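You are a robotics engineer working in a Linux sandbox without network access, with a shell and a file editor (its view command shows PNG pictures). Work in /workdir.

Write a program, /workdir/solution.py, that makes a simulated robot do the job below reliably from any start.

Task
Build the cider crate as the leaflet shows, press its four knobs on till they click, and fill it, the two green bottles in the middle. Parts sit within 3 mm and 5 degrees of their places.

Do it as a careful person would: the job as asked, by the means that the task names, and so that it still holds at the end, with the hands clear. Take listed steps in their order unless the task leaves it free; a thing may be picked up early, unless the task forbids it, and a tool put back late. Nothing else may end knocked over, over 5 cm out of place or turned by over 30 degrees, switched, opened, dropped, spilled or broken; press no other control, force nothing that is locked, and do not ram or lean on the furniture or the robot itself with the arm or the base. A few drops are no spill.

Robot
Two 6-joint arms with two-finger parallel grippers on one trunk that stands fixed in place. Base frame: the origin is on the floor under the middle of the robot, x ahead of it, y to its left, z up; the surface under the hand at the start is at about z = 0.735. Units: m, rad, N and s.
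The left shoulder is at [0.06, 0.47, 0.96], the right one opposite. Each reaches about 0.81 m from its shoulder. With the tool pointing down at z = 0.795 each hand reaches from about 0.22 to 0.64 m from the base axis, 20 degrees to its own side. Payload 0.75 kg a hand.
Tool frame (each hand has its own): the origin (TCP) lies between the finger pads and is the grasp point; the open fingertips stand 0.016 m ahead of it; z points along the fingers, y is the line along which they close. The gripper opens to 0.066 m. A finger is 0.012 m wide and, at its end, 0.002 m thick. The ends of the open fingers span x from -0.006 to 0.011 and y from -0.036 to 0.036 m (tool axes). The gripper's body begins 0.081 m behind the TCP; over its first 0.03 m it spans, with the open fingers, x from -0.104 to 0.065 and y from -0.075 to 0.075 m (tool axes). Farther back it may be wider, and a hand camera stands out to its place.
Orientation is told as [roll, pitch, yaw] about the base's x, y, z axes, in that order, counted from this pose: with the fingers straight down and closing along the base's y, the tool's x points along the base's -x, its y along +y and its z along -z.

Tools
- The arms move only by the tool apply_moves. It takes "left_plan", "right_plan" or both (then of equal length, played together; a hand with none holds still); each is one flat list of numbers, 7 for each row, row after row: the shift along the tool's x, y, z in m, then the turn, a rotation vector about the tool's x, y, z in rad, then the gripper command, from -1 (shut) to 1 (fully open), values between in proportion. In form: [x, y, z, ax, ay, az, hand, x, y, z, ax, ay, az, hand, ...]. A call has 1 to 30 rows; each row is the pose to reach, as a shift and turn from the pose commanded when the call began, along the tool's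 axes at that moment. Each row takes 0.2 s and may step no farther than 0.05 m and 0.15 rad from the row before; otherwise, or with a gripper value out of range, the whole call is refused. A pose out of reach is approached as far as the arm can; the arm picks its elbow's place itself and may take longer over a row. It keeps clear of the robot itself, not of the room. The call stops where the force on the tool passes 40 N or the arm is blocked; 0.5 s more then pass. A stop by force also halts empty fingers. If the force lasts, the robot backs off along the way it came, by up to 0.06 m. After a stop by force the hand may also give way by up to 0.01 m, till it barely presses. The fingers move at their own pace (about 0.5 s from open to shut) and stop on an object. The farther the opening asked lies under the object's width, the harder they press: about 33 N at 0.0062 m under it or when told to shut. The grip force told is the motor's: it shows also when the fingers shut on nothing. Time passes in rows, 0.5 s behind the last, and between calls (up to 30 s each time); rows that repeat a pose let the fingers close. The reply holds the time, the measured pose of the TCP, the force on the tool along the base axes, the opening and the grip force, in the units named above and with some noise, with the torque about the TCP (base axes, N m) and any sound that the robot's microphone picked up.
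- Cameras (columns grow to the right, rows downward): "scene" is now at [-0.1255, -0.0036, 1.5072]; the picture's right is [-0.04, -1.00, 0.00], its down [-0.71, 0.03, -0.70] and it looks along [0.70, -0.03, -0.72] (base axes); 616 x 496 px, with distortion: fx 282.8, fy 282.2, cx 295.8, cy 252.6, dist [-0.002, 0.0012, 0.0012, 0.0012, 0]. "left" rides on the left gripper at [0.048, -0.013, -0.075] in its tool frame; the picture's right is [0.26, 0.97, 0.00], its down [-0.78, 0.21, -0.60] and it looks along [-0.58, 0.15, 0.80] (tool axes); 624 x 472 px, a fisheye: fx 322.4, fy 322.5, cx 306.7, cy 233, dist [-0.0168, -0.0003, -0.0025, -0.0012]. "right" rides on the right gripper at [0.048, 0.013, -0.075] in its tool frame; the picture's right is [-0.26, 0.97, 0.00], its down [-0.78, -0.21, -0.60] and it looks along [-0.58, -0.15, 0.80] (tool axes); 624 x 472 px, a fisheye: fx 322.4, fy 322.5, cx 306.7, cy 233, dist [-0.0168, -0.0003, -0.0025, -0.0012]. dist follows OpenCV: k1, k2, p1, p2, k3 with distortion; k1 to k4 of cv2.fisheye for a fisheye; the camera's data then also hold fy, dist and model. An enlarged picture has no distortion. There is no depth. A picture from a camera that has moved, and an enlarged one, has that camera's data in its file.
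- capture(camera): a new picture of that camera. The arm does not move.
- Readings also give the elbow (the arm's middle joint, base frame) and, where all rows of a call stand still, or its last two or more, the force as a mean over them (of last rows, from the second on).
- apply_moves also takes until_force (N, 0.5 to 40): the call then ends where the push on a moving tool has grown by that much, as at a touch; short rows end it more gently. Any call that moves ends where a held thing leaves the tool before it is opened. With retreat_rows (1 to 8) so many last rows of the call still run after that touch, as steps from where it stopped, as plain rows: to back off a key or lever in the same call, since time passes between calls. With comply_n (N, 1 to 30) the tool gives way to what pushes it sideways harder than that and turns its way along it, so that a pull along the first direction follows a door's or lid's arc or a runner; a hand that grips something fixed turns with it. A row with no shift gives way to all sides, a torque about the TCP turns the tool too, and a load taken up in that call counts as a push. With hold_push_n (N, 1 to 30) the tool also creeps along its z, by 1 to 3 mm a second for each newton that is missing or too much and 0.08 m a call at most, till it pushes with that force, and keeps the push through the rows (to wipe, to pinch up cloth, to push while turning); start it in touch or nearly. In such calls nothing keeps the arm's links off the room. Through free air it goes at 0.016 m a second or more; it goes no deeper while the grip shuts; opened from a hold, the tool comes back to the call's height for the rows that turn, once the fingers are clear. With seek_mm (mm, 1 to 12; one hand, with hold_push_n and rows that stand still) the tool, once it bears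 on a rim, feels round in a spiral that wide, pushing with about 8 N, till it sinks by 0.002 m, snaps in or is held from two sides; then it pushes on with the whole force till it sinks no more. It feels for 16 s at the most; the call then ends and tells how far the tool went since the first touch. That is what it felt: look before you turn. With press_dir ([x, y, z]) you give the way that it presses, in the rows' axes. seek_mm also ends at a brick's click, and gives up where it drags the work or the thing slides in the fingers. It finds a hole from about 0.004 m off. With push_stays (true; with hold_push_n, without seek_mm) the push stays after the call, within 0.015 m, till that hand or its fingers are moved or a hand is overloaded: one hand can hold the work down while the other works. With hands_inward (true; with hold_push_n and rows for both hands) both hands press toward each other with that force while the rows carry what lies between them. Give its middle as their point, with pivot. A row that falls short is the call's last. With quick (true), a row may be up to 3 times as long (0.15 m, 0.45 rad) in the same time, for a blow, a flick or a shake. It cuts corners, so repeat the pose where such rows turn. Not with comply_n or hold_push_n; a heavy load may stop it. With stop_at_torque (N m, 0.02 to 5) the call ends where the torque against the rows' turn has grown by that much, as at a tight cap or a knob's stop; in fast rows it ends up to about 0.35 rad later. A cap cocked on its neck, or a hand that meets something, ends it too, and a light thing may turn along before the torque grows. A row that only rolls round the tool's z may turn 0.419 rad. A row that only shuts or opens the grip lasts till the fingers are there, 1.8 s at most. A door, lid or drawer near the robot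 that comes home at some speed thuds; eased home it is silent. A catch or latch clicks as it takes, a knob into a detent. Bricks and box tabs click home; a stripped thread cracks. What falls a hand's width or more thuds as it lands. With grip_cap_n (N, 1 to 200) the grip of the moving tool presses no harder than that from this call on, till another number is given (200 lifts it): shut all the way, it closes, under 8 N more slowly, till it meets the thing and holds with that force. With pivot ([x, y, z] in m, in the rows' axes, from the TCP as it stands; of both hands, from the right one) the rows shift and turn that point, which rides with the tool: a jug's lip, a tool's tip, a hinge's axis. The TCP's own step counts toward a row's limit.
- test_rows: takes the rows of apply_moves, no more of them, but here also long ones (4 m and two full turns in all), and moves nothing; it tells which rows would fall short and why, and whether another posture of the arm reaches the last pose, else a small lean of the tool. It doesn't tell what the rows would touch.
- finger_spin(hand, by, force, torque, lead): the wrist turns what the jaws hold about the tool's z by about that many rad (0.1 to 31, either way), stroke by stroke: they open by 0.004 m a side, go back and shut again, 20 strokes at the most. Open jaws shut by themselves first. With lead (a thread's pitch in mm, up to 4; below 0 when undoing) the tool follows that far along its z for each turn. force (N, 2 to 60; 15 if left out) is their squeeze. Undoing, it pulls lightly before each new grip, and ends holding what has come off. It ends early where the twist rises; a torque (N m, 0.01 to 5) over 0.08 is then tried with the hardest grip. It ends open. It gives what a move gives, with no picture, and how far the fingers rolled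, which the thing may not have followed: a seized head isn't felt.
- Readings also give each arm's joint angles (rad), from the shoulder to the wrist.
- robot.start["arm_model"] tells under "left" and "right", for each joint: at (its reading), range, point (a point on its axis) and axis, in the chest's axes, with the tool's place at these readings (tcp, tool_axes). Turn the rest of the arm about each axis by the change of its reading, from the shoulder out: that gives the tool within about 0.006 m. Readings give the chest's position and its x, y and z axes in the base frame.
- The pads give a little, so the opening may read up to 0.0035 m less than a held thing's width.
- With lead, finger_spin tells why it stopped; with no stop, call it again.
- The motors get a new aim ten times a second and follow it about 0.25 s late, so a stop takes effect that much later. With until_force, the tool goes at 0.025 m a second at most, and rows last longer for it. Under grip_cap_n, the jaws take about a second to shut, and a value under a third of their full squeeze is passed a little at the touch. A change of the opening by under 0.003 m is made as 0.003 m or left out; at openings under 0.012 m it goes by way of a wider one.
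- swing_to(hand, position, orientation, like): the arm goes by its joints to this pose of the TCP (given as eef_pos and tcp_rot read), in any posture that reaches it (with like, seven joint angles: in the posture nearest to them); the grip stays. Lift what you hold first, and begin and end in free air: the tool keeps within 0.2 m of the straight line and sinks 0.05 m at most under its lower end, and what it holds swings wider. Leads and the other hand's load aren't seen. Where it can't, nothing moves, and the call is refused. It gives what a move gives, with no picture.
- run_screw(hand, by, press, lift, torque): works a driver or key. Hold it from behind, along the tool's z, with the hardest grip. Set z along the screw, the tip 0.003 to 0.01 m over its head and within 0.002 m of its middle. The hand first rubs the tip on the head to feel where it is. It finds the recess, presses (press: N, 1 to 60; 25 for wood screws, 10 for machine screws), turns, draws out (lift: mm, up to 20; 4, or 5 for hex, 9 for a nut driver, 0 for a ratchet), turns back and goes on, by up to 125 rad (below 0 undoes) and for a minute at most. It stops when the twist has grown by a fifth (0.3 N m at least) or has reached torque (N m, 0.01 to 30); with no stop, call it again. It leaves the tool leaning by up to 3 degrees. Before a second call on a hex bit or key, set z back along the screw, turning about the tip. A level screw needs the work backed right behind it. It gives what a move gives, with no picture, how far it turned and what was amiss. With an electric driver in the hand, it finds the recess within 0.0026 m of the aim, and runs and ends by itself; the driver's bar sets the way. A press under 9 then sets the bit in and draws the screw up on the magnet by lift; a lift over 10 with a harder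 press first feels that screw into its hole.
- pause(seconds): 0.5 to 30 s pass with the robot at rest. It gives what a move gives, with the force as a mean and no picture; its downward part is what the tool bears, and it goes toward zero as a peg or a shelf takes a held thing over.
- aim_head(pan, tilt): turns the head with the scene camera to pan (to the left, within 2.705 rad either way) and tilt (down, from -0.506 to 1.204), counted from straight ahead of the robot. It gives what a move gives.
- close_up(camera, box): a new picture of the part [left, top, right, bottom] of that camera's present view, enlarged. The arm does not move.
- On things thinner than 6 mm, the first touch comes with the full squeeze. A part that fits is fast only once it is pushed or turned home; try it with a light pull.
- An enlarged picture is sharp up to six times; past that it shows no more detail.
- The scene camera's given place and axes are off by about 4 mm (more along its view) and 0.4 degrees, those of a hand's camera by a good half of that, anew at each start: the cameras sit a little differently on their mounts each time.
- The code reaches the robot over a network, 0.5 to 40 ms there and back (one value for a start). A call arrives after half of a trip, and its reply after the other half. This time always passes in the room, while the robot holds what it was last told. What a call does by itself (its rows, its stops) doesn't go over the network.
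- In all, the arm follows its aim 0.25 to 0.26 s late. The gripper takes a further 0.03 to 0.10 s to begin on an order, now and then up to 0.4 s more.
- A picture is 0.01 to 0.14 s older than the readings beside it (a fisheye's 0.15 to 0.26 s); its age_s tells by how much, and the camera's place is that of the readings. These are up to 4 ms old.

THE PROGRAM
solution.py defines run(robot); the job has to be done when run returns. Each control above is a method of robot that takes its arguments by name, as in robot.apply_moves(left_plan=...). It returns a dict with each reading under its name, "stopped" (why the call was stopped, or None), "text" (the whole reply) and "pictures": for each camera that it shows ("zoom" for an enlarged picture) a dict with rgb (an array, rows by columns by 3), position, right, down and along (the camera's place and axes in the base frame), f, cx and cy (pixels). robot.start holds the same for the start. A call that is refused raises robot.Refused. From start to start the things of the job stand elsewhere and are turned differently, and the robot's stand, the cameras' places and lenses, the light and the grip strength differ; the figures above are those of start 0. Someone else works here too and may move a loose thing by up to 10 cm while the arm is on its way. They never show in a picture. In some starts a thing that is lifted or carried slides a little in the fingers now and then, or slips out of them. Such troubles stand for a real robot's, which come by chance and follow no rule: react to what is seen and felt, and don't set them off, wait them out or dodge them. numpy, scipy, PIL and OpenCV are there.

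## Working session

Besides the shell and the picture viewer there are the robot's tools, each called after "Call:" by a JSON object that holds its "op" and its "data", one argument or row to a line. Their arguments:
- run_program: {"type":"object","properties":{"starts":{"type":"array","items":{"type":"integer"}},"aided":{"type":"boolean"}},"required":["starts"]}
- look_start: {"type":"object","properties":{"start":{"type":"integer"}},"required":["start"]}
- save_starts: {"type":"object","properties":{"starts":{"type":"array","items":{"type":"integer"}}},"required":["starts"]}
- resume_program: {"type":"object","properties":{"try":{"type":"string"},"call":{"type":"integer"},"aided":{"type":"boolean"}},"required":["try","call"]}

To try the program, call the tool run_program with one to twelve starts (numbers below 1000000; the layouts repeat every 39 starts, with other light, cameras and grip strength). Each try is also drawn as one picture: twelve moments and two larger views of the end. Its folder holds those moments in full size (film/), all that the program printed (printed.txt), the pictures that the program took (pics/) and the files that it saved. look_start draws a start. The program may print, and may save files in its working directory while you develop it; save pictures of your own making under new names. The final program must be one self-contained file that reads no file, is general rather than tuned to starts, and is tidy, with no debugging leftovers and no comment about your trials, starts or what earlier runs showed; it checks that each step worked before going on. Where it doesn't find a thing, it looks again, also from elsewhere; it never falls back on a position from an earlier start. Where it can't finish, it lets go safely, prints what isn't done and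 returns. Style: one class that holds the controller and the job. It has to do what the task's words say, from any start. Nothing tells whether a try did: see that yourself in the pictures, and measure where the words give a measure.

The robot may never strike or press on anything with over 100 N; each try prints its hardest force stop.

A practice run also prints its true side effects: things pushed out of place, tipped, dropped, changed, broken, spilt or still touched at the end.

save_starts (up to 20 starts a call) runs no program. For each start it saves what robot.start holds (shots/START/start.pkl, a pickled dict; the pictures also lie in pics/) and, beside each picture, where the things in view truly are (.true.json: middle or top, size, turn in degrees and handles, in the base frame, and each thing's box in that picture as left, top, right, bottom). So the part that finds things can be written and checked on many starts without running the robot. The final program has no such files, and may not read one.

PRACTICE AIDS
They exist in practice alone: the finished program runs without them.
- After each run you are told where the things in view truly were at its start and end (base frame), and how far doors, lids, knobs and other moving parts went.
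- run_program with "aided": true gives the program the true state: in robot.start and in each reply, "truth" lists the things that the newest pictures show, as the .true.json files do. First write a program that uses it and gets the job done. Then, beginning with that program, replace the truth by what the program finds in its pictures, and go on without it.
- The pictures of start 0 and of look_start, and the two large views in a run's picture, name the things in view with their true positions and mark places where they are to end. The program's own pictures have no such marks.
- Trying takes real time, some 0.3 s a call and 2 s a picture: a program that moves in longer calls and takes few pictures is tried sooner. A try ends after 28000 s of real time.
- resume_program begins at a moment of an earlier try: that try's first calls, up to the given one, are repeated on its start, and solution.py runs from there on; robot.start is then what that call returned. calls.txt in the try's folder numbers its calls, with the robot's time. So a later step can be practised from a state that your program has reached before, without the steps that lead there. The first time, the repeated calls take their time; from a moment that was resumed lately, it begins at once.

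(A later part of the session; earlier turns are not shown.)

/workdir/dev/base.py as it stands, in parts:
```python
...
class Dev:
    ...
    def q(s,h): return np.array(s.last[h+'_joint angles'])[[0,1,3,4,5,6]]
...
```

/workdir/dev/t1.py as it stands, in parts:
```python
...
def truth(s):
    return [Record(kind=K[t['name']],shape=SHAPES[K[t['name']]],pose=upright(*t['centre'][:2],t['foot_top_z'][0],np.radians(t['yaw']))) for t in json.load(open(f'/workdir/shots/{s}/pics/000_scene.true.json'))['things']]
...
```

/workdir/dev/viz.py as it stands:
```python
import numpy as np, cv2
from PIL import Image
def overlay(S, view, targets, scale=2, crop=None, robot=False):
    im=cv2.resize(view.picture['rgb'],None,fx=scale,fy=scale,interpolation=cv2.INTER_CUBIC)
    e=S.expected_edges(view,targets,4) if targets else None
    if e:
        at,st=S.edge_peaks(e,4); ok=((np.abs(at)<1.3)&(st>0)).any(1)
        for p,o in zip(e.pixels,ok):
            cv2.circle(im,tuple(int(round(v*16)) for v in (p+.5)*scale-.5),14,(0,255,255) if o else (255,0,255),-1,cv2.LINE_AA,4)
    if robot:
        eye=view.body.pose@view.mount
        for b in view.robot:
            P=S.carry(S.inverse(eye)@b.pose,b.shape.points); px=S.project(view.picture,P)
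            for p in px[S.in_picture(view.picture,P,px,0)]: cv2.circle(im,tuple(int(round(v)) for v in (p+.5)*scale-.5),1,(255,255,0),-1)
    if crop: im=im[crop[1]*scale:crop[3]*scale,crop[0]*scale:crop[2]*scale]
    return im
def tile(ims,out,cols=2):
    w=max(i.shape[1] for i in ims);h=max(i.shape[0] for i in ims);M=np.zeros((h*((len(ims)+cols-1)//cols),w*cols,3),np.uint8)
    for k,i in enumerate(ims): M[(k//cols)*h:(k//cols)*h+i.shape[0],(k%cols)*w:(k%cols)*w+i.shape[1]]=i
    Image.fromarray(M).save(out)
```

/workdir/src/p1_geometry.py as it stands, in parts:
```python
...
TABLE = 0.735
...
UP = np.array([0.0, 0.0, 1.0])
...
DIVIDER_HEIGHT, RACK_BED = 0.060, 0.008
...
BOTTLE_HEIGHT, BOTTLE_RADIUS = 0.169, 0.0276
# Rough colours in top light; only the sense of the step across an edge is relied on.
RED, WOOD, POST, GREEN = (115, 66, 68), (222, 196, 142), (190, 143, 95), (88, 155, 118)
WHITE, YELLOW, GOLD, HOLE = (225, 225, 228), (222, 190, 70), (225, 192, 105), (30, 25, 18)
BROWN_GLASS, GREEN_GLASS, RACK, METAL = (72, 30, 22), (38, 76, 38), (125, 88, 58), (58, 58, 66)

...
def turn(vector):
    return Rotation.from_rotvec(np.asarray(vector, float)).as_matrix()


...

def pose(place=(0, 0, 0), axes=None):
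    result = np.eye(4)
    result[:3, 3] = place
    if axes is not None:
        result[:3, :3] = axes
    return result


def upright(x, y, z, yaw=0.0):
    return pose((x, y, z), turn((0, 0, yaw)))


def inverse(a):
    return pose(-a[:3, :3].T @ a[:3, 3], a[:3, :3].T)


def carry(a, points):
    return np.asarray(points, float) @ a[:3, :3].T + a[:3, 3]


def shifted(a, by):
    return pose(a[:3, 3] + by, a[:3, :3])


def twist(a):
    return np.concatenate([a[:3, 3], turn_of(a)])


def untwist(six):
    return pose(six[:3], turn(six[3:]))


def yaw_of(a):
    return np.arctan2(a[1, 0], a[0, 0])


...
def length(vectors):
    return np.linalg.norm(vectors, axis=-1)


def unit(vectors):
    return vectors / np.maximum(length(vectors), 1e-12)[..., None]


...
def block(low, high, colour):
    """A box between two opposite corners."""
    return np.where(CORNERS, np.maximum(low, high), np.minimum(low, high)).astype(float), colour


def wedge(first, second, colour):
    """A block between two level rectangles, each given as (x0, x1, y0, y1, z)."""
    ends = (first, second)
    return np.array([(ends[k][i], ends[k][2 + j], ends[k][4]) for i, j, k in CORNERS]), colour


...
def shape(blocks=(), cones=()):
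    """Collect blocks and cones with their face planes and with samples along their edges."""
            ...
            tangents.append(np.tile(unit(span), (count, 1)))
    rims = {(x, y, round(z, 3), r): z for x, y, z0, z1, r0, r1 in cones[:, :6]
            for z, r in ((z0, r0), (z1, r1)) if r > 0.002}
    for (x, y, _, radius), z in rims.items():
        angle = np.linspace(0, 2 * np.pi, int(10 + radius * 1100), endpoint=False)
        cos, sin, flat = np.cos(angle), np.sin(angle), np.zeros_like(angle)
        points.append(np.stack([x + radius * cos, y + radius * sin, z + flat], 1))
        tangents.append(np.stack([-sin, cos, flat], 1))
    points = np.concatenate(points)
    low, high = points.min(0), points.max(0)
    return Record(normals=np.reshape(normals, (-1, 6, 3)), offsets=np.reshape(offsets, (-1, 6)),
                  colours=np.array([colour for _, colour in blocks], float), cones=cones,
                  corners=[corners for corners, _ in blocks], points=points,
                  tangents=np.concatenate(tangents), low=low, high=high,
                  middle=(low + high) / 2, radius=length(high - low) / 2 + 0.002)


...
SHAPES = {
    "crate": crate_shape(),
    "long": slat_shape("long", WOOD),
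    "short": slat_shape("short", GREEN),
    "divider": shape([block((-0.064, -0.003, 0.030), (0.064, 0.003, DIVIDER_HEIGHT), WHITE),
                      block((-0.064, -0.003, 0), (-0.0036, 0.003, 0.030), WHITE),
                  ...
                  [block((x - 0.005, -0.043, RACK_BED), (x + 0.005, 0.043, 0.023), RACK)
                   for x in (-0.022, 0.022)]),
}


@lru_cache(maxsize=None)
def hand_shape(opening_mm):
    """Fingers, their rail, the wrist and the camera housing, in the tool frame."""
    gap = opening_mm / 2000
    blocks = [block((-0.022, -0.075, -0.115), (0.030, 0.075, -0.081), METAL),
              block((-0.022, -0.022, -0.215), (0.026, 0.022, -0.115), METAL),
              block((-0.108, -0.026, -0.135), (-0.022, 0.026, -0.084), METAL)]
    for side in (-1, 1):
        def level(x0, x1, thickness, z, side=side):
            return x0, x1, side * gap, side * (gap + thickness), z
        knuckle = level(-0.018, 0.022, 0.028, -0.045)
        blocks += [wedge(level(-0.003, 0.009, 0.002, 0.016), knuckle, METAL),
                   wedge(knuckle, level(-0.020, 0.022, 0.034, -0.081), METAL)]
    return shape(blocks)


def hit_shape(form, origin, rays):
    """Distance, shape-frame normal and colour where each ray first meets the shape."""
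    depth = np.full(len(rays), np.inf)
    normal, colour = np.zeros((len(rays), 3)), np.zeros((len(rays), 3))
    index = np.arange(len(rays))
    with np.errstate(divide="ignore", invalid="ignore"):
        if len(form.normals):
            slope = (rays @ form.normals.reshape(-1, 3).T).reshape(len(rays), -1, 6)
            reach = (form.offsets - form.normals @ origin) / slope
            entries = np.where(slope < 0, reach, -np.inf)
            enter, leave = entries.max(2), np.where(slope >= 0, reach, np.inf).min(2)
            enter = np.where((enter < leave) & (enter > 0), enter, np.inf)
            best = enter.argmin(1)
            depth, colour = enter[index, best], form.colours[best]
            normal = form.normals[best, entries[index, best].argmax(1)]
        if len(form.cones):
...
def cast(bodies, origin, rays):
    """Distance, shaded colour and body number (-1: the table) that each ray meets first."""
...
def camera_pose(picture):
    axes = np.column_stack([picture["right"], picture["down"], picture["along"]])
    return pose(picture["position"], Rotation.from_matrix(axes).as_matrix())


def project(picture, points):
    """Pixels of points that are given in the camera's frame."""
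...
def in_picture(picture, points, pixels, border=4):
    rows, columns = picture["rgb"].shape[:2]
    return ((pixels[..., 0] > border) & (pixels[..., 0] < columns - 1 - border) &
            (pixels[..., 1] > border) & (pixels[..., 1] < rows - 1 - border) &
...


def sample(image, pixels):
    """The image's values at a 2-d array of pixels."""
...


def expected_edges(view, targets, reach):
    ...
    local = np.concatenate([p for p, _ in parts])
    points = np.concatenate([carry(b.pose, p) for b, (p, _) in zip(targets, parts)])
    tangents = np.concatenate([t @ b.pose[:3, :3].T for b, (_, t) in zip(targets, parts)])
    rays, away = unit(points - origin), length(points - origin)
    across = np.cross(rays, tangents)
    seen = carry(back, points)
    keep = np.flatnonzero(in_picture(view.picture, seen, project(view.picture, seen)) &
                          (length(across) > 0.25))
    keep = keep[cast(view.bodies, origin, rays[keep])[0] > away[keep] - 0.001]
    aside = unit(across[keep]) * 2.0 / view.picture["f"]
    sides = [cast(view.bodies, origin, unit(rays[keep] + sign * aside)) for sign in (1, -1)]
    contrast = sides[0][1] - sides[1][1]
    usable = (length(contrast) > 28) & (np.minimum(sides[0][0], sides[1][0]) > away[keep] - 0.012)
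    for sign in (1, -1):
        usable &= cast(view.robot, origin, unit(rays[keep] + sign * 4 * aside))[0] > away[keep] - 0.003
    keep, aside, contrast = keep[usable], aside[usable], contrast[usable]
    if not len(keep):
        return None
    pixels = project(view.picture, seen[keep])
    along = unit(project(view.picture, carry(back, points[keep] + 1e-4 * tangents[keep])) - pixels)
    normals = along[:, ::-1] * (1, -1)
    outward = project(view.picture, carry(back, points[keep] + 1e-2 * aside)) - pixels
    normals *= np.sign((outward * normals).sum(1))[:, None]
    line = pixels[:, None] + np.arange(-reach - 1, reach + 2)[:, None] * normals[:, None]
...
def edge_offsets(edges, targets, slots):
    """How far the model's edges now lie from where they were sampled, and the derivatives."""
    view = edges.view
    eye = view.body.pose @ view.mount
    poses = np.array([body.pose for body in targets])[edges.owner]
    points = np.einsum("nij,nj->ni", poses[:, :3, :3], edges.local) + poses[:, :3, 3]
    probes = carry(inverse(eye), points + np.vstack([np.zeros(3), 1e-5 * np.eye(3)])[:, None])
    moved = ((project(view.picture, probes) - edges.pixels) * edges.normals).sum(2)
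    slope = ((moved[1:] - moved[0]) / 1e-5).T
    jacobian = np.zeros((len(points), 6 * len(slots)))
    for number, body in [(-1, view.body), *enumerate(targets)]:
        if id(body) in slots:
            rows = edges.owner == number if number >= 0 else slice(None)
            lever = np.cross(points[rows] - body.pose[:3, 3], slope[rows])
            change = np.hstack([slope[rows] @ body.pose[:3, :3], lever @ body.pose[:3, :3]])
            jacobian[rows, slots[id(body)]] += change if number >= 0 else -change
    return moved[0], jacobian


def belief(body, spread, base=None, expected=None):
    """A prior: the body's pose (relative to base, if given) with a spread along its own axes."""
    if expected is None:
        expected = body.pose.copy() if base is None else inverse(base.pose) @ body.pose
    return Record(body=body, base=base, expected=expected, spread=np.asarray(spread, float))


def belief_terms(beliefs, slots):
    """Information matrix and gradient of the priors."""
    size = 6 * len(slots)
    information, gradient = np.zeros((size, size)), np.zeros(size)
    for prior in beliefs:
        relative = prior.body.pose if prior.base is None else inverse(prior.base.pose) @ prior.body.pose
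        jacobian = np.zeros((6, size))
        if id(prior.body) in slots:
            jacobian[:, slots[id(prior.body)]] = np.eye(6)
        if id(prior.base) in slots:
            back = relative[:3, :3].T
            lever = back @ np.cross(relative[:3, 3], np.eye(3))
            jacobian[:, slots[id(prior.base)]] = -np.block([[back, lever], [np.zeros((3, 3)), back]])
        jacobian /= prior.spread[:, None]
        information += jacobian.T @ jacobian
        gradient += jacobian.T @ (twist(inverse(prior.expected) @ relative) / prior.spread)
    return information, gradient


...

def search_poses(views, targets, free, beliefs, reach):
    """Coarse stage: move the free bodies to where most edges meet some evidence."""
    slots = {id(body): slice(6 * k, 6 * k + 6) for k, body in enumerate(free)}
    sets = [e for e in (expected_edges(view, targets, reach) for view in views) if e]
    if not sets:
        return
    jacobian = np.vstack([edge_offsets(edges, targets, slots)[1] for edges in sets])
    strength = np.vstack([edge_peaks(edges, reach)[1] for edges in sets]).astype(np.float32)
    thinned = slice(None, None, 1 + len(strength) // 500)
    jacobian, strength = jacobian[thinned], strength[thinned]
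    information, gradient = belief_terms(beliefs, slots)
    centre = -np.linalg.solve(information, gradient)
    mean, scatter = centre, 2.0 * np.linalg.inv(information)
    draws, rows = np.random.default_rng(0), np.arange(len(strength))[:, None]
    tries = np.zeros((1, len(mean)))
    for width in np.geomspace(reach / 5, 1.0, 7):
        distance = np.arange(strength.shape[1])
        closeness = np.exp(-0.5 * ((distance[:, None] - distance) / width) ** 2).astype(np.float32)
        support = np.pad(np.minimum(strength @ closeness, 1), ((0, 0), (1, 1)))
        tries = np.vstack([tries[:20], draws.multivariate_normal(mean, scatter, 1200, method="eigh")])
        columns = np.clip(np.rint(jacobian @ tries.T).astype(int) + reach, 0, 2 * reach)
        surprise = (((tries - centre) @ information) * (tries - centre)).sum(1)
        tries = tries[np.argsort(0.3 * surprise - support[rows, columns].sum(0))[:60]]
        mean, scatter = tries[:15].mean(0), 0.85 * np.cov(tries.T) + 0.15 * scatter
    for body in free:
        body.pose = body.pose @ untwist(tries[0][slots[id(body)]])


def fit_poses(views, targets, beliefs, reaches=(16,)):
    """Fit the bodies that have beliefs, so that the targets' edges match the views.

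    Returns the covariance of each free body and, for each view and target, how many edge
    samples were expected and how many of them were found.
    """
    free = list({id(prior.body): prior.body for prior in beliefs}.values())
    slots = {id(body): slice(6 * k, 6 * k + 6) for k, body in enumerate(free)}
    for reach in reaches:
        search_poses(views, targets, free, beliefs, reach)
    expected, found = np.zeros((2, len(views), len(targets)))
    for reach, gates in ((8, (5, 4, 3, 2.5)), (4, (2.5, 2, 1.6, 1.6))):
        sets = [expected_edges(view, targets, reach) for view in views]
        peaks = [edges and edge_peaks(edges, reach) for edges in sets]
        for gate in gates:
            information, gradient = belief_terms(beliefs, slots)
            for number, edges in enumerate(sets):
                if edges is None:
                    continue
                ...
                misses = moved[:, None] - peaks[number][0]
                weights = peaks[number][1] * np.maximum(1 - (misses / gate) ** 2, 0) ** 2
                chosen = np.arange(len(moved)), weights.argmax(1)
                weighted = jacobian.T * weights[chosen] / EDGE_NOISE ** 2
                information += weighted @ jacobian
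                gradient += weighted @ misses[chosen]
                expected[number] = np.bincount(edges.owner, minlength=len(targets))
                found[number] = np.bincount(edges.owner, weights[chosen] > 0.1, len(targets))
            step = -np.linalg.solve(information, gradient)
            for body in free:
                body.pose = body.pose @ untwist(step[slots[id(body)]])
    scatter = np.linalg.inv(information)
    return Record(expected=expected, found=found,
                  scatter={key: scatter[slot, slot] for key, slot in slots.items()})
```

View /workdir/v/a.png

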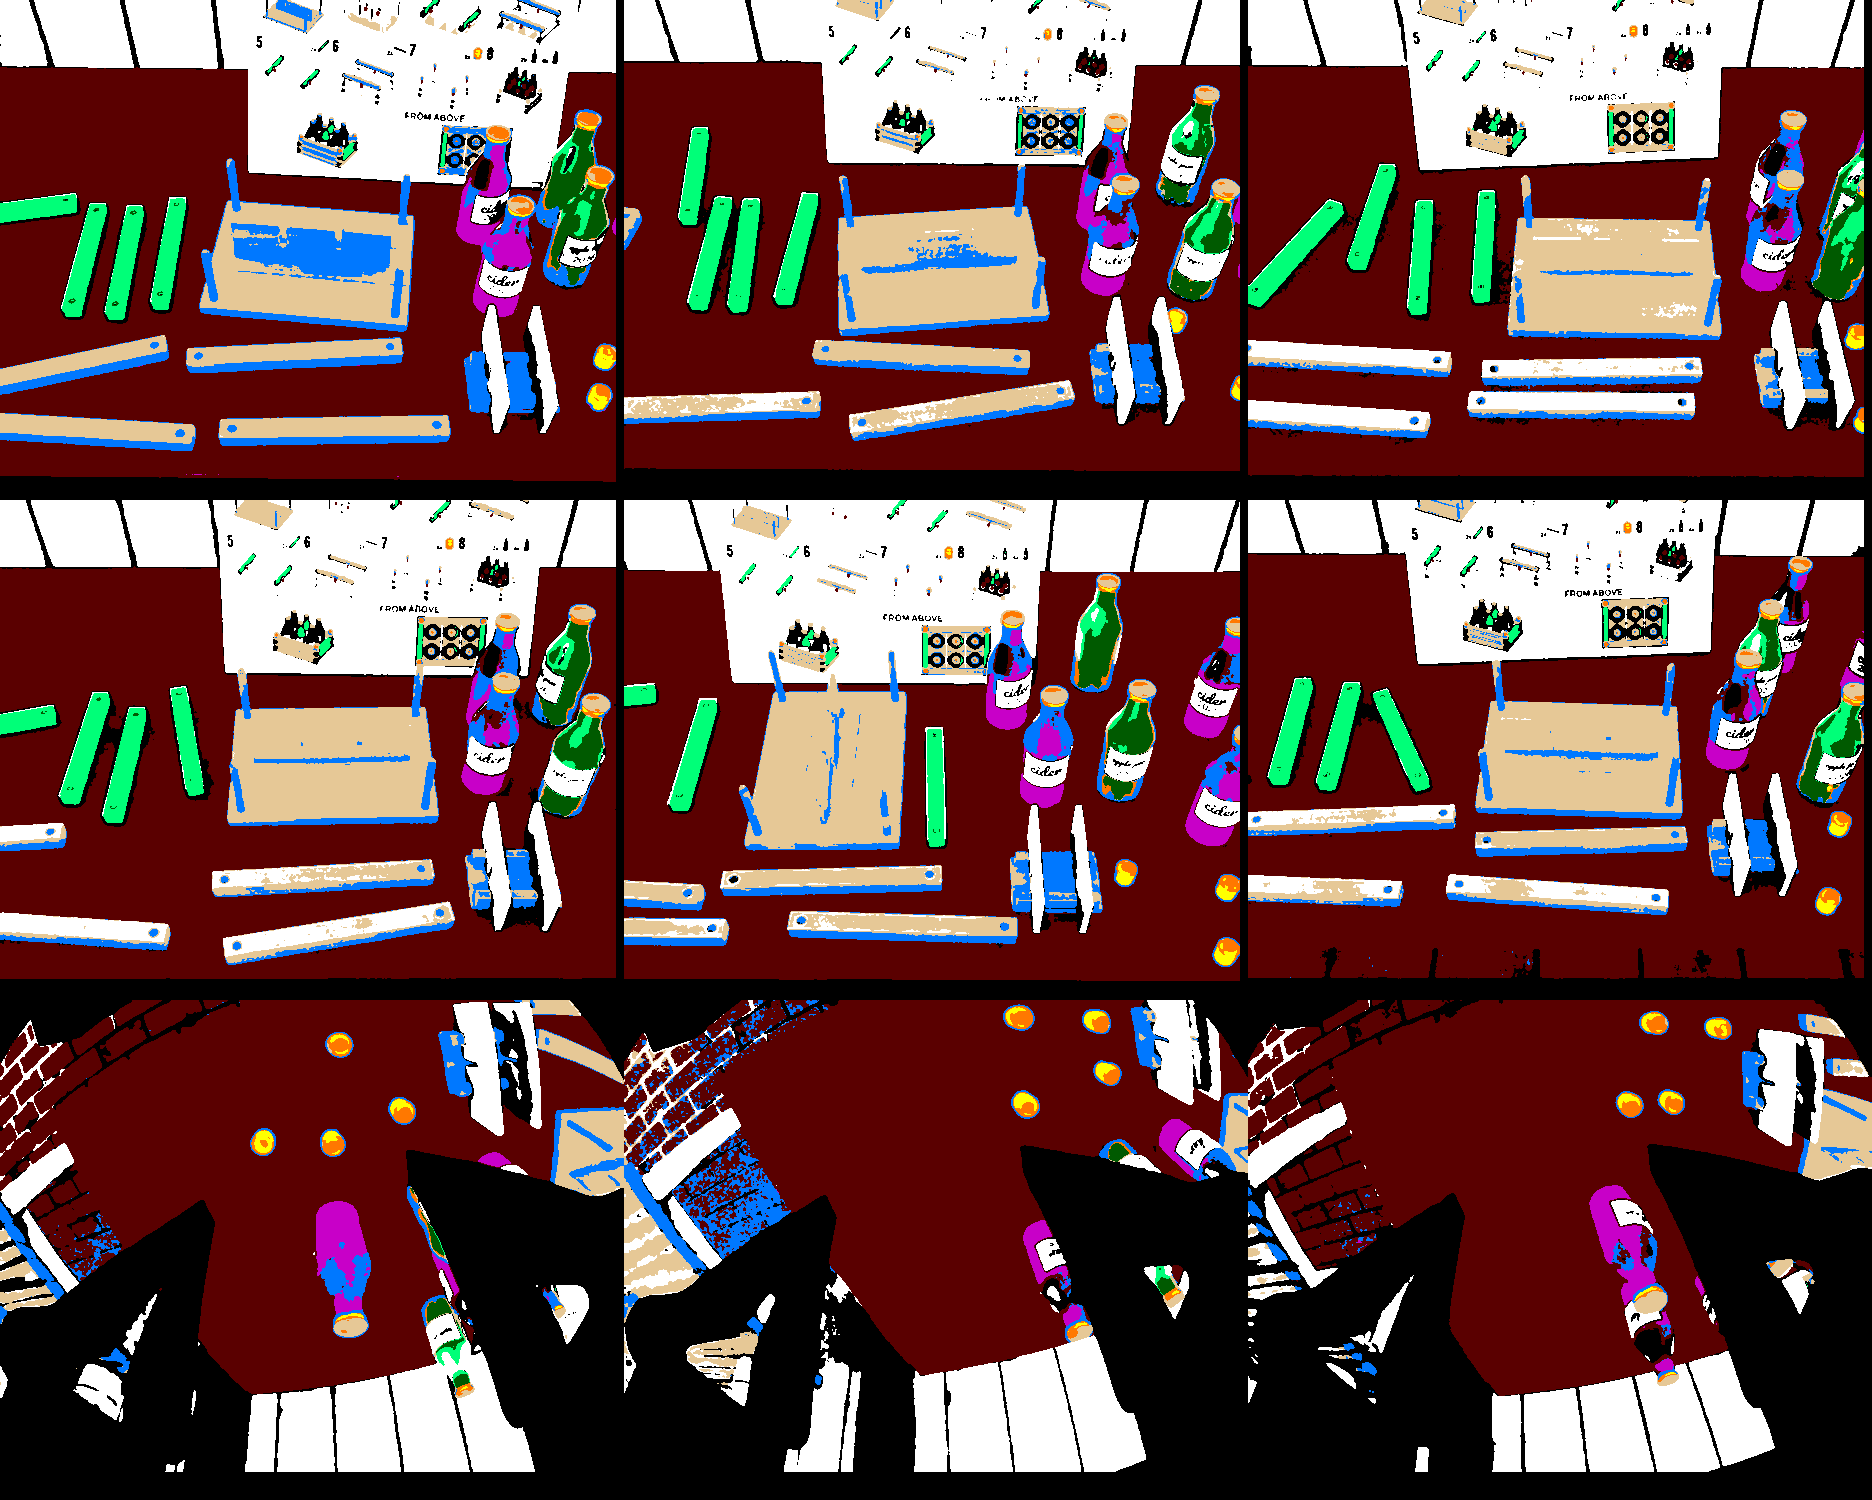

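View /workdir/v/b.png

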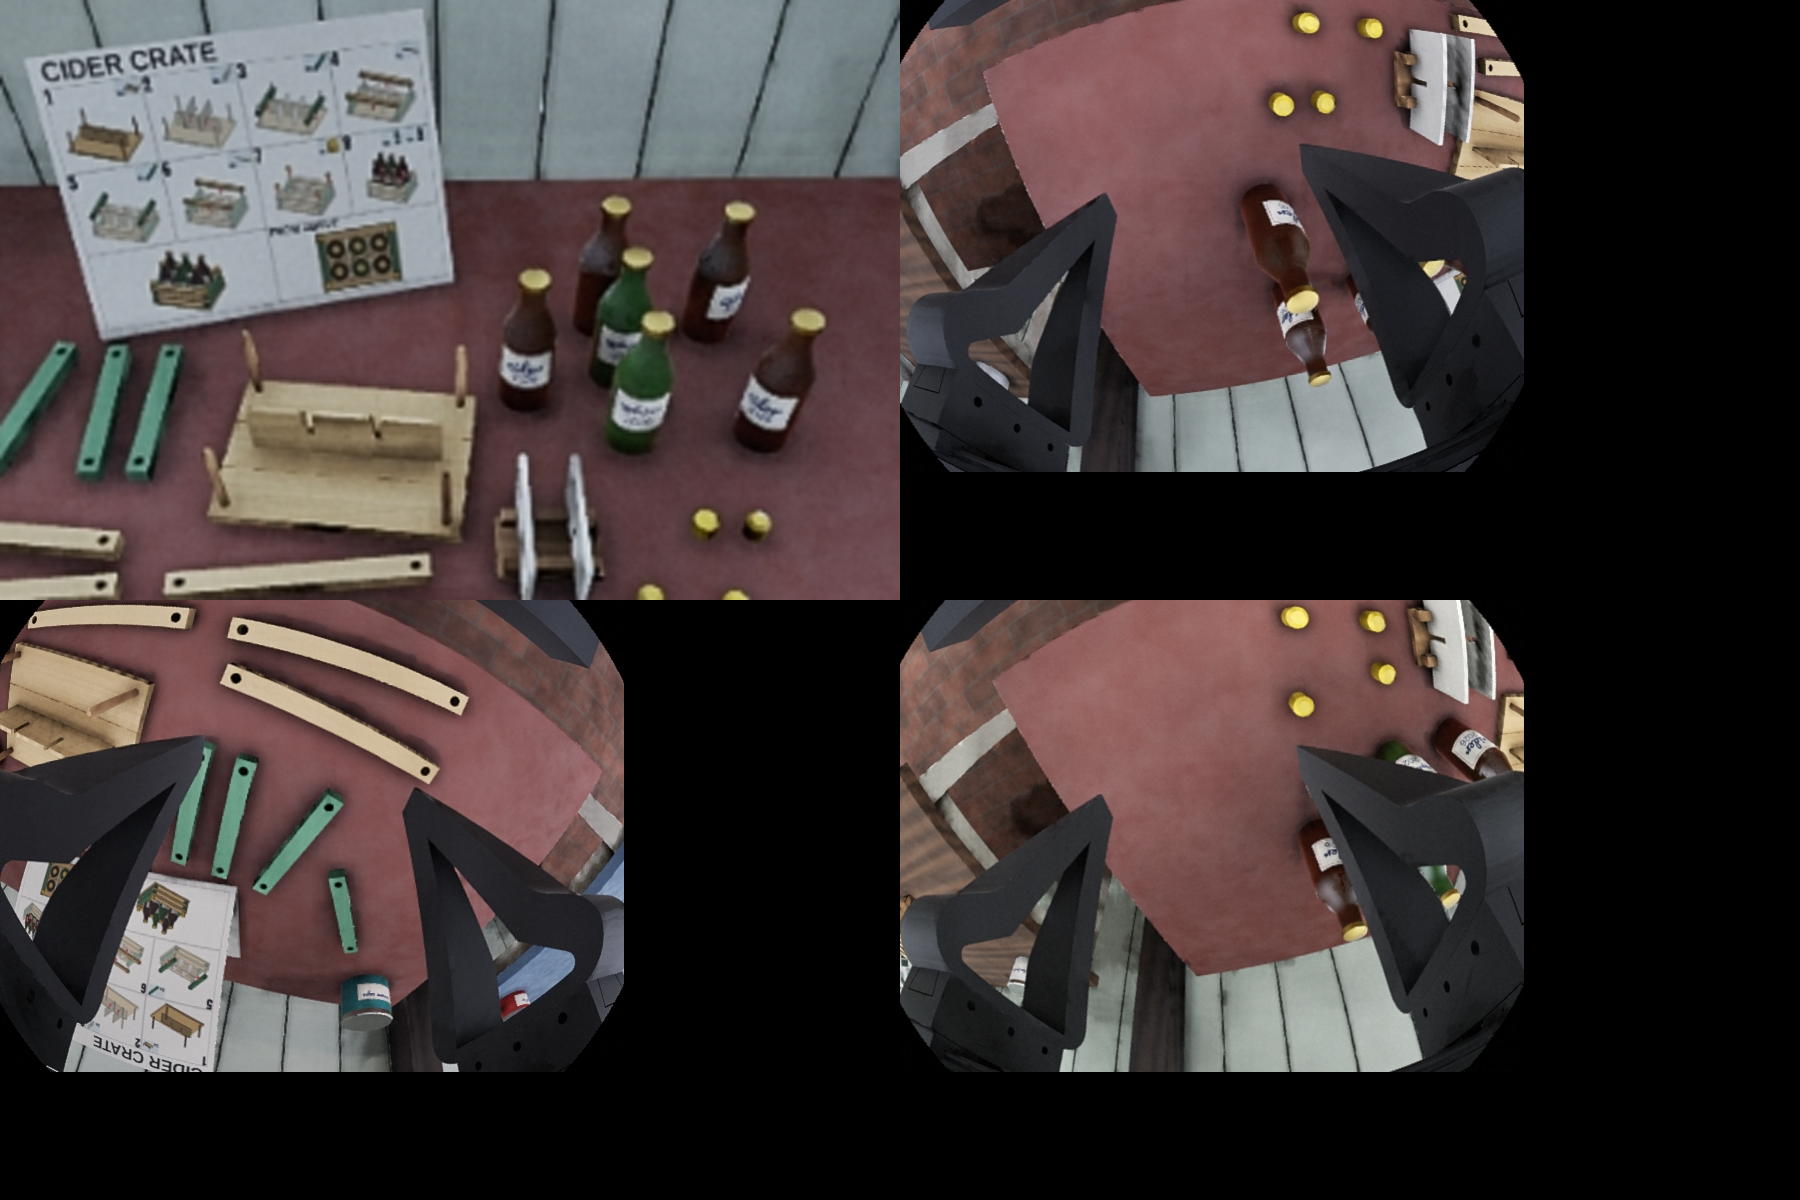

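```bash
cd /workdir && cat > dev/u2.py <<'E'
import sys,pickle,json,time; sys.path[:0]=['/workdir/src','/workdir/dev']
from p1_geometry import *
from scipy.optimize import least_squares
np.set_printoptions(precision=3,suppress=True,linewidth=200)
d=pickle.load(open('sv/8.pkl','rb')); p=d['scene']; C=camera_pose(p)
px=(np.array([(102,340),(454,283),(26,58),(420,10)])+.5)/3-.5+(150,100)
def f(x):
    w,h,l=x[3:]; P=np.array([(0,w/2,0),(0,-w/2,0),(h*np.sin(l),w/2,h*np.cos(l)),(h*np.sin(l),-w/2,h*np.cos(l))])
    return (project(p,carry(inverse(C)@upright(x[0],x[1],TABLE,x[2]),P))-px).ravel()
r=least_squares(f,[.7,.2,0,.4,.3,.2]); print(r.x,r.fun)
def back(p,u):
    r=np.array([(u[0]-p['cx'])/p['f'],(u[1]-p['cy'])/p['f'],1])@camera_pose(p)[:3,:3].T; return p['position']+r*(TABLE-p['position'][2])/r[2]
for s,pts in ((4,[(0,(163,73)),(2,(328,72)),(2,(523,476)),(0,(220,118))]),(5,[(0,(23,436)),(0,(240,55)),(2,(372,57)),(2,(585,438))])):
    d=pickle.load(open(f'sv/{s}.pkl','rb')); print([back(d['zooms'][k],u) for k,u in pts], d['zooms'][0]['f'],d['zooms'][0]['rgb'].shape)
# colour statistics relative to the table
from t1 import truth
for s in range(12):
    d=pickle.load(open(f'sv/{s}.pkl','rb')); p=d['zooms'][1]; im=cv2.GaussianBlur(p['rgb'].astype(np.float32),(0,0),.7); C=inverse(camera_pose(p))
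    l=np.log(im+8); u=l[...,0]-l[...,1]; v=l[...,2]-l[...,1]; t=np.median(im[(u>.2)&(v>-.2)],0)
    L=np.log(im*(np.array(RED)/t)+8); F=np.stack([L[...,0]-L[...,1],L[...,2]-L[...,1],np.exp(L.max(-1))/100],-1)
    out=[]
    for kind,z in (('long',.018),('short',.018),('divider',.06),('brown',.169),('brown',.125),('green',.125)):
        P=np.array([carry(b.pose,(-.018*(z==.125),0,z)@b.pose[:3,:3]) for b in truth(s) if b.kind==kind]); q=project(p,carry(C,P)); q=q[in_picture(p,carry(C,P),q)]
        c=np.array([[(lambda w:w.reshape(-1,3)[np.argsort(w[...,2].ravel())[-12 if z!=.125 else 40]])(F[int(b)-4:int(b)+5,int(a)-4:int(a)+5])] for a,b in q]).reshape(-1,3)
        out.append(np.median(c,0).round(2))
    print(s,t.round(),*out)
E
python dev/u2.py
```

```text
[0.675 0.188 0.24  0.423 0.306 0.558] [-0.166  0.266 -0.248 -0.199  0.183 -0.03   0.188 -0.041]
[array([0.915, 0.833, 0.735]), array([ 0.91 , -0.624,  0.735]), array([ 0.227, -0.619,  0.735]), array([0.805, 0.703, 0.735])] 784.5 (500, 616, 3)
[array([0.273, 0.723, 0.735]), array([0.962, 0.726, 0.735]), array([ 0.954, -0.708,  0.735]), array([ 0.271, -0.706,  0.735])] 784.4 (500, 616, 3)
0 [96. 60. 60.] [ 0.18 -0.17  2.68] [-0.32 -0.15  1.72] [0.11 0.04 2.52] [ 0.2  -0.46  2.42] [ 0.65 -0.25  0.59] [-0.33 -0.44  0.65]
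1 [106.  69.  72.] [ 0.2  -0.16  2.61] [-0.29 -0.14  1.72] [0.12 0.01 2.69] [ 0.2  -0.38  2.69] [ 0.6  -0.25  0.64] [-0.36 -0.47  0.69]
2 [106.  72.  75.] [ 0.2  -0.13  2.44] [-0.27 -0.13  1.62] [ 0.17 -0.    1.71] [ 0.19 -0.32  2.47] [ 0.57 -0.38  0.55] [nan nan nan]
3 [105.  71.  73.] [ 0.2  -0.15  2.48] [-0.28 -0.14  1.66] [0.13 0.02 2.57] [ 0.2  -0.37  2.52] [ 0.52 -0.16  0.67] [-0.35 -0.5   0.67]
4 [116.  77.  76.] [ 0.22 -0.12  2.49] [-0.23 -0.12  1.65] [0.14 0.03 2.53] [ 0.2  -0.24  2.15] [ 0.49 -0.14  0.83] [-0.25 -0.33  0.84]
5 [92. 61. 64.] [ 0.21 -0.15  2.82] [-0.3  -0.14  1.85] [0.21 0.03 1.91] [ 0.19 -0.2   1.91] [ 0.5  -0.14  0.64] [-0.34 -0.57  0.69]
6 [108.  69.  65.] [ 0.2  -0.13  2.49] [-0.25 -0.11  1.71] [0.12 0.05 2.56] [ 0.2  -0.35  2.48] [ 0.54 -0.18  0.68] [-0.29 -0.39  0.82]
7 [120.  71.  61.] [ 0.19 -0.1   2.34] [-0.24 -0.1   1.62] [0.11 0.07 2.34] [ 0.22 -0.44  1.87] [ 0.61 -0.25  0.64] [-0.42 -0.6   0.69]
8 [78. 52. 54.] [ 0.18 -0.16  2.72] [-0.32 -0.15  1.81] [0.11 0.02 2.78] [ 0.18 -0.37  2.82] [ 0.44 -0.19  0.63] [-0.57 -0.6   0.73]
9 [115.  72.  68.] [ 0.15 -0.14  2.63] [-0.29 -0.14  1.77] [0.09 0.08 2.63] [ 0.17 -0.41  2.55] [ 0.43 -0.1   0.8 ] [-0.39 -0.54  0.82]
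10 [99. 63. 62.] [ 0.19 -0.16  2.71] [-0.29 -0.15  1.74] [0.1  0.05 2.78] [ 0.18 -0.42  2.72] [ 0.53 -0.23  0.56] [-0.35 -0.46  0.81]
11 [99. 65. 63.] [ 0.19 -0.13  2.53] [-0.27 -0.12  1.71] [0.11 0.06 2.59] [ 0.13 -0.17  2.19] [ 0.41 -0.07  0.84] [-0.38 -0.46  0.78]
numpy/_core/fromnumeric.py:3860: RuntimeWarning: Mean of empty slice.
  return _methods._mean(a, axis=axis, dtype=dtype,
numpy/_core/_methods.py:136: RuntimeWarning: invalid value encountered in divide
  ret = um.true_divide(
```

```bash
cd /workdir && python - <<'E'
import re
s=open('src/p1_geometry.py').read()
def rep(a,b,n=1):
    global s
    assert s.count(a)>=1,a
    s=s.replace(a,b) if n==0 else s.replace(a,b,n)
rep('''def pose(place=(0, 0, 0), axes=None):
    result = np.eye(4)
    result[:3, 3] = place
    if axes is not None:
        result[:3, :3] = axes
    return result


def upright(x, y, z, yaw=0.0):
    return pose((x, y, z), turn((0, 0, yaw)))
''','''def about(axis, angles):
    """Rotations about the x (0), y (1) or z (2) axis."""
    angles = np.asarray(angles, float)
    a, b = (axis + 1) % 3, (axis + 2) % 3
    result = np.zeros(angles.shape + (3, 3))
    result[..., axis, axis] = 1
    result[..., a, a] = result[..., b, b] = np.cos(angles)
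    result[..., b, a], result[..., a, b] = np.sin(angles), -np.sin(angles)
    return result


def pose(place=(0, 0, 0), axes=np.eye(3)):
    place = np.asarray(place, float)
    result = np.zeros(np.broadcast_shapes(place.shape[:-1], axes.shape[:-2]) + (4, 4))
    result[..., :3, :3], result[..., :3, 3], result[..., 3, 3] = axes, place, 1
    return result


def upright(x, y, z, yaw=0.0):
    return pose(np.stack(np.broadcast_arrays(x, y, z), -1), about(2, yaw))
''')
rep('''def carry(a, points):
    return np.asarray(points, float) @ a[:3, :3].T + a[:3, 3]


def shifted(a, by):
    return pose(a[:3, 3] + by, a[:3, :3])
''','''def carry(a, points):
    """Points of a frame in the frame above it; with many poses, all points for each of them."""
    place = a[:3, 3] if a.ndim == 2 else a[..., None, :3, 3]
    return np.asarray(points, float) @ a[..., :3, :3].swapaxes(-1, -2) + place


def shifted(a, by):
    return pose(a[..., :3, 3] + by, a[..., :3, :3])


def raised(a, by):
    return shifted(a, np.multiply.outer(by, UP))
''')
rep('''    return np.arctan2(a[1, 0], a[0, 0])
''','''    """Heading of a pose, taken from its y axis so that it also holds for a leaning tool."""
    return np.arctan2(-a[..., 0, 1], a[..., 1, 1])
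''')
rep("RED, WOOD, POST, GREEN = (115, 66, 68),","RED, WOOD, POST, GREEN = (106, 70, 70),")
rep('''(72, 30, 22), (38, 76, 38), (125, 88, 58), (58, 58, 66)''','''(66, 34, 26), (42, 72, 40), (125, 88, 58), (48, 48, 56)''')
rep('''                   for x in (-0.022, 0.022)]),
}
''','''                   for x in (-0.022, 0.022)]),
    "leaflet": shape([wedge((-0.211, 0.211, -0.027 * k - 0.027, -0.027 * k, 0),
                            (-0.211, 0.211, -0.027 * k - 0.028, -0.027 * k - 0.027, 0), WHITE)
                      for k in range(0)] +
                     [wedge((-0.211, 0.211, -0.170, 0, 0), (-0.211, 0.211, -0.170, -0.162, 0.26),
                            WHITE)]),
}
''')
s=re.sub(r'    "leaflet": shape\(\[wedge.*?\n}\n','''    "leaflet": shape([wedge((-0.211, 0.211, 0, 0.170, 0), (-0.211, 0.211, 0.162, 0.170, 0.26), WHITE)]),
}
''',s,flags=re.S)
a=s.index('@lru_cache'); b=s.index('def hit_shape')
s=s[:a]+'''@lru_cache(maxsize=None)
def hand_shape(opening_mm, tips_only=False):
    """The fingers, their rail, the wrist, the camera and its housing, in the tool frame."""
    blocks = [block((-0.024, -0.075, -0.115), (0.030, 0.075, -0.081), METAL),
              block((-0.024, -0.026, -0.215), (0.028, 0.026, -0.115), METAL),
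              block((-0.106, -0.028, -0.135), (-0.024, 0.028, -0.081), METAL),
              block((0.030, -0.030, -0.115), (0.066, 0.030, -0.066), METAL)]
    sections = np.array([(-0.0014, 0.0085, 0, 0.0018, 0.016), (-0.0125, 0.020, 0.0017, 0.014, -0.030),
                         (-0.017, 0.024, 0.002, 0.036, -0.046), (-0.024, 0.027, 0.002, 0.042, -0.081)])
    sections[:, 2:4] += opening_mm / 2000
    fingers = [wedge(*(sections[k:k + 2] * (1, 1, side, side, 1)), METAL)
               for k in range(1 if tips_only else 3) for side in (-1, 1)]
    return shape(fingers if tips_only else fingers + blocks)


def link_shape(span, half_width):
    return shape([block((-half_width, -half_width, -0.03), (half_width, half_width, span), METAL)])


def body_of(form, where, kind=None):
    """A rigid body. One with a carrier rides along with it, at its seat in the carrier's frame."""
    return Record(kind=kind, shape=form, pose=where, carrier=None, seat=None)


def ride_along(bodies):
    for body in bodies:
        if body.carrier:
            body.pose = body.carrier.pose @ body.seat


'''+s[b:]
rep('''    keep = keep[cast(view.bodies, origin''','''    bodies = view.things + view.robot
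    keep = keep[cast(bodies, origin''')
rep('sides = [cast(view.bodies,','sides = [cast(bodies,')
rep('''    for sign in (1, -1):
        usable &= cast(view.robot, origin, unit(rays[keep] + sign * 4 * aside))[0] > away[keep] - 0.003
''','''    others = [link for link in view.robot if all(link is not body for body in targets)]
    for sign in (1, -1):
        usable &= cast(others, origin, unit(rays[keep] + sign * 4 * aside))[0] > away[keep] - 0.003
''')
rep('''        if id(body) in slots:
            rows = edges.owner == number''','''        if id(body) not in slots:
            body = body.carrier
        if id(body) in slots:
            rows = edges.owner == number''')
rep('''    """A prior: the body's pose (relative to base, if given) with a spread along its own axes."""
    if expected is None:
        expected = body.pose.copy() if base is None else inverse(base.pose) @ body.pose
    return Record(body=body, base=base, expected=expected, spread=np.asarray(spread, float))
''','''    """A prior: the body's pose (relative to base, if given) with a spread along its own axes.

    The spread is six standard deviations or a covariance matrix.
    """
    if expected is None:
        expected = body.pose.copy() if base is None else inverse(base.pose) @ body.pose
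    root = np.diag(spread) if np.ndim(spread) == 1 else np.linalg.cholesky(spread)
    return Record(body=body, base=base, expected=expected, weight=np.linalg.inv(root))
''')
rep('''        jacobian /= prior.spread[:, None]
''','''        jacobian = prior.weight @ jacobian
''')
rep('''jacobian.T @ (twist(inverse(prior.expected) @ relative) / prior.spread)''','''jacobian.T @ prior.weight @ twist(inverse(prior.expected) @ relative)''')
rep('''def search_poses(views, targets, free, beliefs, reach):
    """Coarse stage: move the free bodies to where most edges meet some evidence."""
    slots = {id(body): slice(6 * k, 6 * k + 6) for k, body in enumerate(free)}
''','''def search_step(views, targets, slots, beliefs, reach):
    """Coarse stage: the step of the free bodies after which most edges meet some evidence."""
''')
rep('''    if not sets:
        return
''','''    if not sets:
        return np.zeros(6 * len(slots))
''')
rep('''    for body in free:
        body.pose = body.pose @ untwist(tries[0][slots[id(body)]])
''','''    return tries[0]
''')
rep('''    for reach in reaches:
        search_poses(views, targets, free, beliefs, reach)
''','''
    def take(step):
        for body in free:
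            body.pose = body.pose @ untwist(step[slots[id(body)]])
        ride_along(body for body in targets if id(body) not in slots)

    for reach in reaches:
        take(search_step(views, targets, slots, beliefs, reach))
''')
rep('''            step = -np.linalg.solve(information, gradient)
            for body in free:
                body.pose = body.pose @ untwist(step[slots[id(body)]])
''','''            take(-np.linalg.solve(information, gradient))
''')
rep('''    points = np.concatenate(points)
    low, high''','''    points = np.concatenate(points)
    low, high''')
open('src/p1_geometry.py','w').write(s)
E
cat > src/p2_finding.py <<'E'


# ---------------------------------------------------------------- finding things by colour

CELL = 0.002                                        # side of a cell of the maps of the table
MAP_CORNER, MAP_SIZE = np.array([0.05, -0.95]), (500, 950)
MAP_POINTS = MAP_CORNER + CELL * np.moveaxis(np.indices(MAP_SIZE), 0, -1)

# What shows each kind from above: colour, half length, half width, height and least match.
MARKS = {
    "leaflet": ("white", 0.205, 0.008, 0.005, 0.30),
    "crate": ("warm", 0.125, 0.090, 0.014, 0.45),
    "long": ("warm", 0.123, 0.013, 0.015, 0.40),
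    "short": ("green", 0.089, 0.013, 0.015, 0.40),
    "divider": ("white", 0.066, 0.006, 0.062, 0.30),
    "bottle": ("warm", 0.014, 0.014, 0.166, 0.35),
    "knob": ("yellow", 0.012, 0.012, 0.014, 0.30),
}
ROUND = ("bottle", "knob")


def colour_masks(image):
    """Which pixels have the colours of the kit, once the picture is balanced on the table."""
    def hues(colours):
        red, green, blue = np.moveaxis(np.log(colours + 8), -1, 0)
        return red - green, blue - green, colours.max(-1)

    redness, blueness, level = hues(image)
    table = image[(redness > 0.22) & (blueness > -0.2) & (level > 50)]
    if len(table) > 5000:
        redness, blueness, level = hues(image * (RED / np.median(table, 0)).astype(np.float32))
    return {"table": (redness > 0.2) & (blueness > -0.15) & (level > 45),
            "warm": (np.abs(redness - 0.1) < 0.23) & (blueness < -0.06) & (level > 110),
            "yellow": (np.abs(redness - 0.1) < 0.25) & (blueness < -0.5) & (level > 90),
            "green": (redness < -0.2) & (blueness > -0.4) & (level > 70),
            "white": (np.abs(redness) < 0.15) & (blueness > -0.07) & (level > 120)}


def colour_map(views, colour, height):
    """Where a level plane shows the colour and no known thing or arm is in the way."""
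    points = np.dstack([MAP_POINTS, np.full(MAP_SIZE, TABLE + height)])
    result = np.zeros(MAP_SIZE, bool)
    for view in views:
        eye = view.body.pose @ view.mount
        seen = carry(inverse(eye), points)
        pixels = project(view.picture, seen)
        shown = sample(colour_masks(view.image)[colour].astype(np.float32), pixels) > 0.5
        shown &= in_picture(view.picture, seen, pixels, 1) & ~result
        rays = points[shown] - eye[:3, 3]
        depth, _, owner = cast(view.things + view.robot, eye[:3, 3], unit(rays))
        shown[shown] = (owner < 0) | (depth > length(rays) + 0.03)
        result |= shown
    return result


def sightings(views, kind, count=10):
    """The likeliest places of things of a kind that stand on the table, the best one first."""
    colour, half_length, half_width, height, least = MARKS[kind]
    shown = colour_map(views, colour, height).astype(np.float32)
    rim = 0.007
    half = int((np.hypot(half_length, half_width) + 2 * rim) / CELL)
    offsets = CELL * (np.moveaxis(np.indices((2 * half + 1,) * 2), 0, -1) - half)
    best, best_yaw = np.zeros((2, *MAP_SIZE))
    for yaw in [0.0] if kind in ROUND else np.radians(np.arange(-180, 0, 4)):
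        local = np.abs(offsets @ about(2, yaw)[:2, :2])
        outside = (length(local) - half_length if kind in ROUND else
                   (local - (half_length, half_width)).max(-1))
        inner, ring = outside < 0, (outside > 0.002) & (outside < 0.002 + rim)
        match = cv2.filter2D(shown, -1, (inner / inner.sum() - ring / ring.sum()).astype(np.float32))
        best_yaw, best = np.where(match > best, yaw, best_yaw), np.maximum(match, best)
    places = []
    while len(places) < count and best.max() > least:
        cell = np.unravel_index(best.argmax(), MAP_SIZE)
        places.append(upright(*MAP_POINTS[cell], TABLE, best_yaw[cell]))
        local = np.abs((MAP_POINTS - MAP_POINTS[cell]) @ places[-1][:2, :2])
        best[(local < (half_length + 0.008, half_width + 0.008)).all(-1)] = 0
    return places


def glass_colour(views, bottle):
    """Whether a bottle is green or brown, from its neck and shoulder."""
    angle, height = np.meshgrid(np.linspace(0, 2 * np.pi, 24), np.linspace(0.10, 0.155, 12))
    radius = np.interp(height, (0.099, 0.138), (BOTTLE_RADIUS, 0.012))
    points = carry(bottle.pose, np.dstack([radius * np.cos(angle), radius * np.sin(angle), height]))
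    votes = 0
    for view in views:
        eye = view.body.pose @ view.mount
        seen, rays = carry(inverse(eye), points), (points - eye[:3, 3]).reshape(-1, 3)
        pixels = project(view.picture, seen)
        clear = cast(view.things + view.robot, eye[:3, 3], unit(rays))[0] > length(rays) - 0.002
        colours = sample(view.image, pixels)[in_picture(view.picture, seen, pixels) &
                                             clear.reshape(angle.shape)]
        votes += np.sign(colours[:, 1] - colours[:, 0]).sum()
    return "green" if votes > 0 else "brown"


def table_top(views):
    """Map of the table: the hull of the largest area of its colour."""
    shown = cv2.morphologyEx(colour_map(views, "table", 0).astype(np.uint8), cv2.MORPH_OPEN,
                             np.ones((5, 5), np.uint8))
    rims = cv2.findContours(shown, cv2.RETR_EXTERNAL, cv2.CHAIN_APPROX_SIMPLE)[0]
    hull = cv2.convexHull(max(rims, key=cv2.contourArea))
    return cv2.fillConvexPoly(np.zeros(MAP_SIZE, np.uint8), hull, 1)
E
cat > dev/mk.py <<'E'
"concatenate the parts into dev/sol.py (importable) ; with args: also write solution.py with the extra dev files appended"
import sys,glob
src=''.join(open(f).read() for f in sorted(glob.glob('/workdir/src/p*.py')))
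open('/workdir/dev/sol.py','w').write(src)
if len(sys.argv)>1:
    open('/workdir/solution.py','w').write(src+''.join('\n\n'+open(f'/workdir/dev/{n}.py').read() for n in sys.argv[1:] if n!='final'))
E
python dev/mk.py
cat > dev/u3.py <<'E'
import sys,pickle,json,time; sys.path[:0]=['/workdir/dev']
import sol as S
from sol import *
from viz import *
np.set_printoptions(precision=3,suppress=True,linewidth=200)
def mk(p,body,things): return Record(picture=p,image=cv2.GaussianBlur(p['rgb'].astype(np.float32),(0,0),.7),body=body,mount=np.eye(4),things=things,robot=[])
ims=[]
for s in map(int,sys.argv[1:]):
    d=pickle.load(open(f'sv/{s}.pkl','rb')); things=[]; head=body_of(None,camera_pose(d['scene'])); views=[mk(p,head,things) for p in d['zooms']]
    for kind,n in (('leaflet',1),('crate',1),('long',4),('short',4),('divider',2),('bottle',6),('knob',4)):
        t=time.time(); out=[]
        for P in sightings(views,kind,n+3):
            b=body_of(SHAPES.get(kind,SHAPES['brown']),raised(P,RACK_BED*(kind=='divider')),kind); things.append(b)
            if kind=='bottle': b.shape=SHAPES[glass_colour(views,b)]
            r=fit_poses(views,[b],[belief(b,[.008,.008,1e-4,1e-4,1e-4,.05 if kind not in ROUND else 1e-4])],(16,))
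            f,e=r.found.sum(),r.expected.sum(); out.append('%d/%d=%.2f(%.0f)'%(f,e,f/max(e,1),1e3*length(b.pose[:2,3]-P[:2,3])))
            if f<.5*e or f<10: things.pop()
        print(s,kind,'%.1fs'%(time.time()-t),*out)
    ims+=[overlay(S,v,things,1) for v in views[1:]]; ims.append(cv2.resize(table_top(views)[::-1,::-1]*255,(616,324))[...,None].repeat(3,2))
tile(ims[:9],'v/a.png',3)
E
python dev/u3.py 0 4 8
```

```text
0 leaflet 1.9s 137/674=0.20(10) 203/227=0.89(6) 11/97=0.11(4) 0/23=0.00(0)
0 crate 2.0s 957/1093=0.88(2)
0 long 2.0s 291/300=0.97(3) 265/271=0.98(1) 232/242=0.96(1) 309/320=0.97(2) 129/246=0.52(7) 136/246=0.55(12)
0 short 2.2s 277/280=0.99(1) 278/282=0.99(1) 280/284=0.99(1) 207/212=0.98(2) 37/100=0.37(8) 26/140=0.19(19)
0 divider 1.7s 253/282=0.90(1) 209/240=0.87(5) 33/123=0.27(12) 82/122=0.67(5) 44/89=0.49(7)
0 bottle 1.0s 117/190=0.62(1) 144/190=0.76(1) 79/100=0.79(2) 70/95=0.74(2) 150/188=0.80(2) 141/194=0.73(2) 48/176=0.27(8) 15/74=0.20(4) 52/166=0.31(4)
0 knob 0.5s 80/86=0.93(1) 101/108=0.94(2) 50/53=0.94(2) 45/53=0.85(3)
4 leaflet 1.7s 227/227=1.00(7) 83/206=0.40(6) 116/867=0.13(9) 103/482=0.21(16)
4 crate 1.6s 815/1074=0.76(7)
4 long 1.7s 262/294=0.89(3) 224/251=0.89(2) 218/242=0.90(2) 232/253=0.92(2) 85/239=0.36(14) 113/306=0.37(5)
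4 short 2.3s 170/187=0.91(2) 278/282=0.99(3) 132/144=0.92(2) 138/140=0.99(1)
4 divider 1.6s 174/180=0.97(2) 183/190=0.96(1) 33/104=0.32(4) 10/144=0.07(1) 86/149=0.58(11)
4 bottle 0.9s 103/124=0.83(1) 114/152=0.75(2) 140/192=0.73(3) 176/200=0.88(4) 138/173=0.80(0) 85/101=0.84(3) 20/82=0.24(6) 35/95=0.37(4) 21/81=0.26(1)
4 knob 0.5s 92/104=0.88(2) 78/86=0.91(3) 49/55=0.89(2) 81/89=0.91(1)
8 leaflet 2.1s 161/166=0.97(18) 43/61=0.70(10) 88/304=0.29(18) 127/838=0.15(19)
8 crate 2.0s 987/1138=0.87(2)
8 long 1.9s 286/288=0.99(1) 225/232=0.97(2) 252/260=0.97(2) 225/231=0.97(2) 175/265=0.66(1) 120/248=0.48(2)
8 short 1.9s 277/282=0.98(1) 264/282=0.94(1) 179/180=0.99(1) 139/144=0.97(2)
8 divider 1.7s 182/190=0.96(2) 147/163=0.90(4) 5/103=0.05(11) 63/178=0.35(14) 106/296=0.36(12)
8 bottle 1.0s 138/192=0.72(2) 81/107=0.76(3) 118/164=0.72(3) 128/184=0.70(3) 165/202=0.82(2) 149/186=0.80(2) 36/102=0.35(8) 38/136=0.28(3) 39/136=0.29(8)
8 knob 0.6s 99/108=0.92(3) 92/98=0.94(0) 86/96=0.90(1) 70/81=0.86(3)
```

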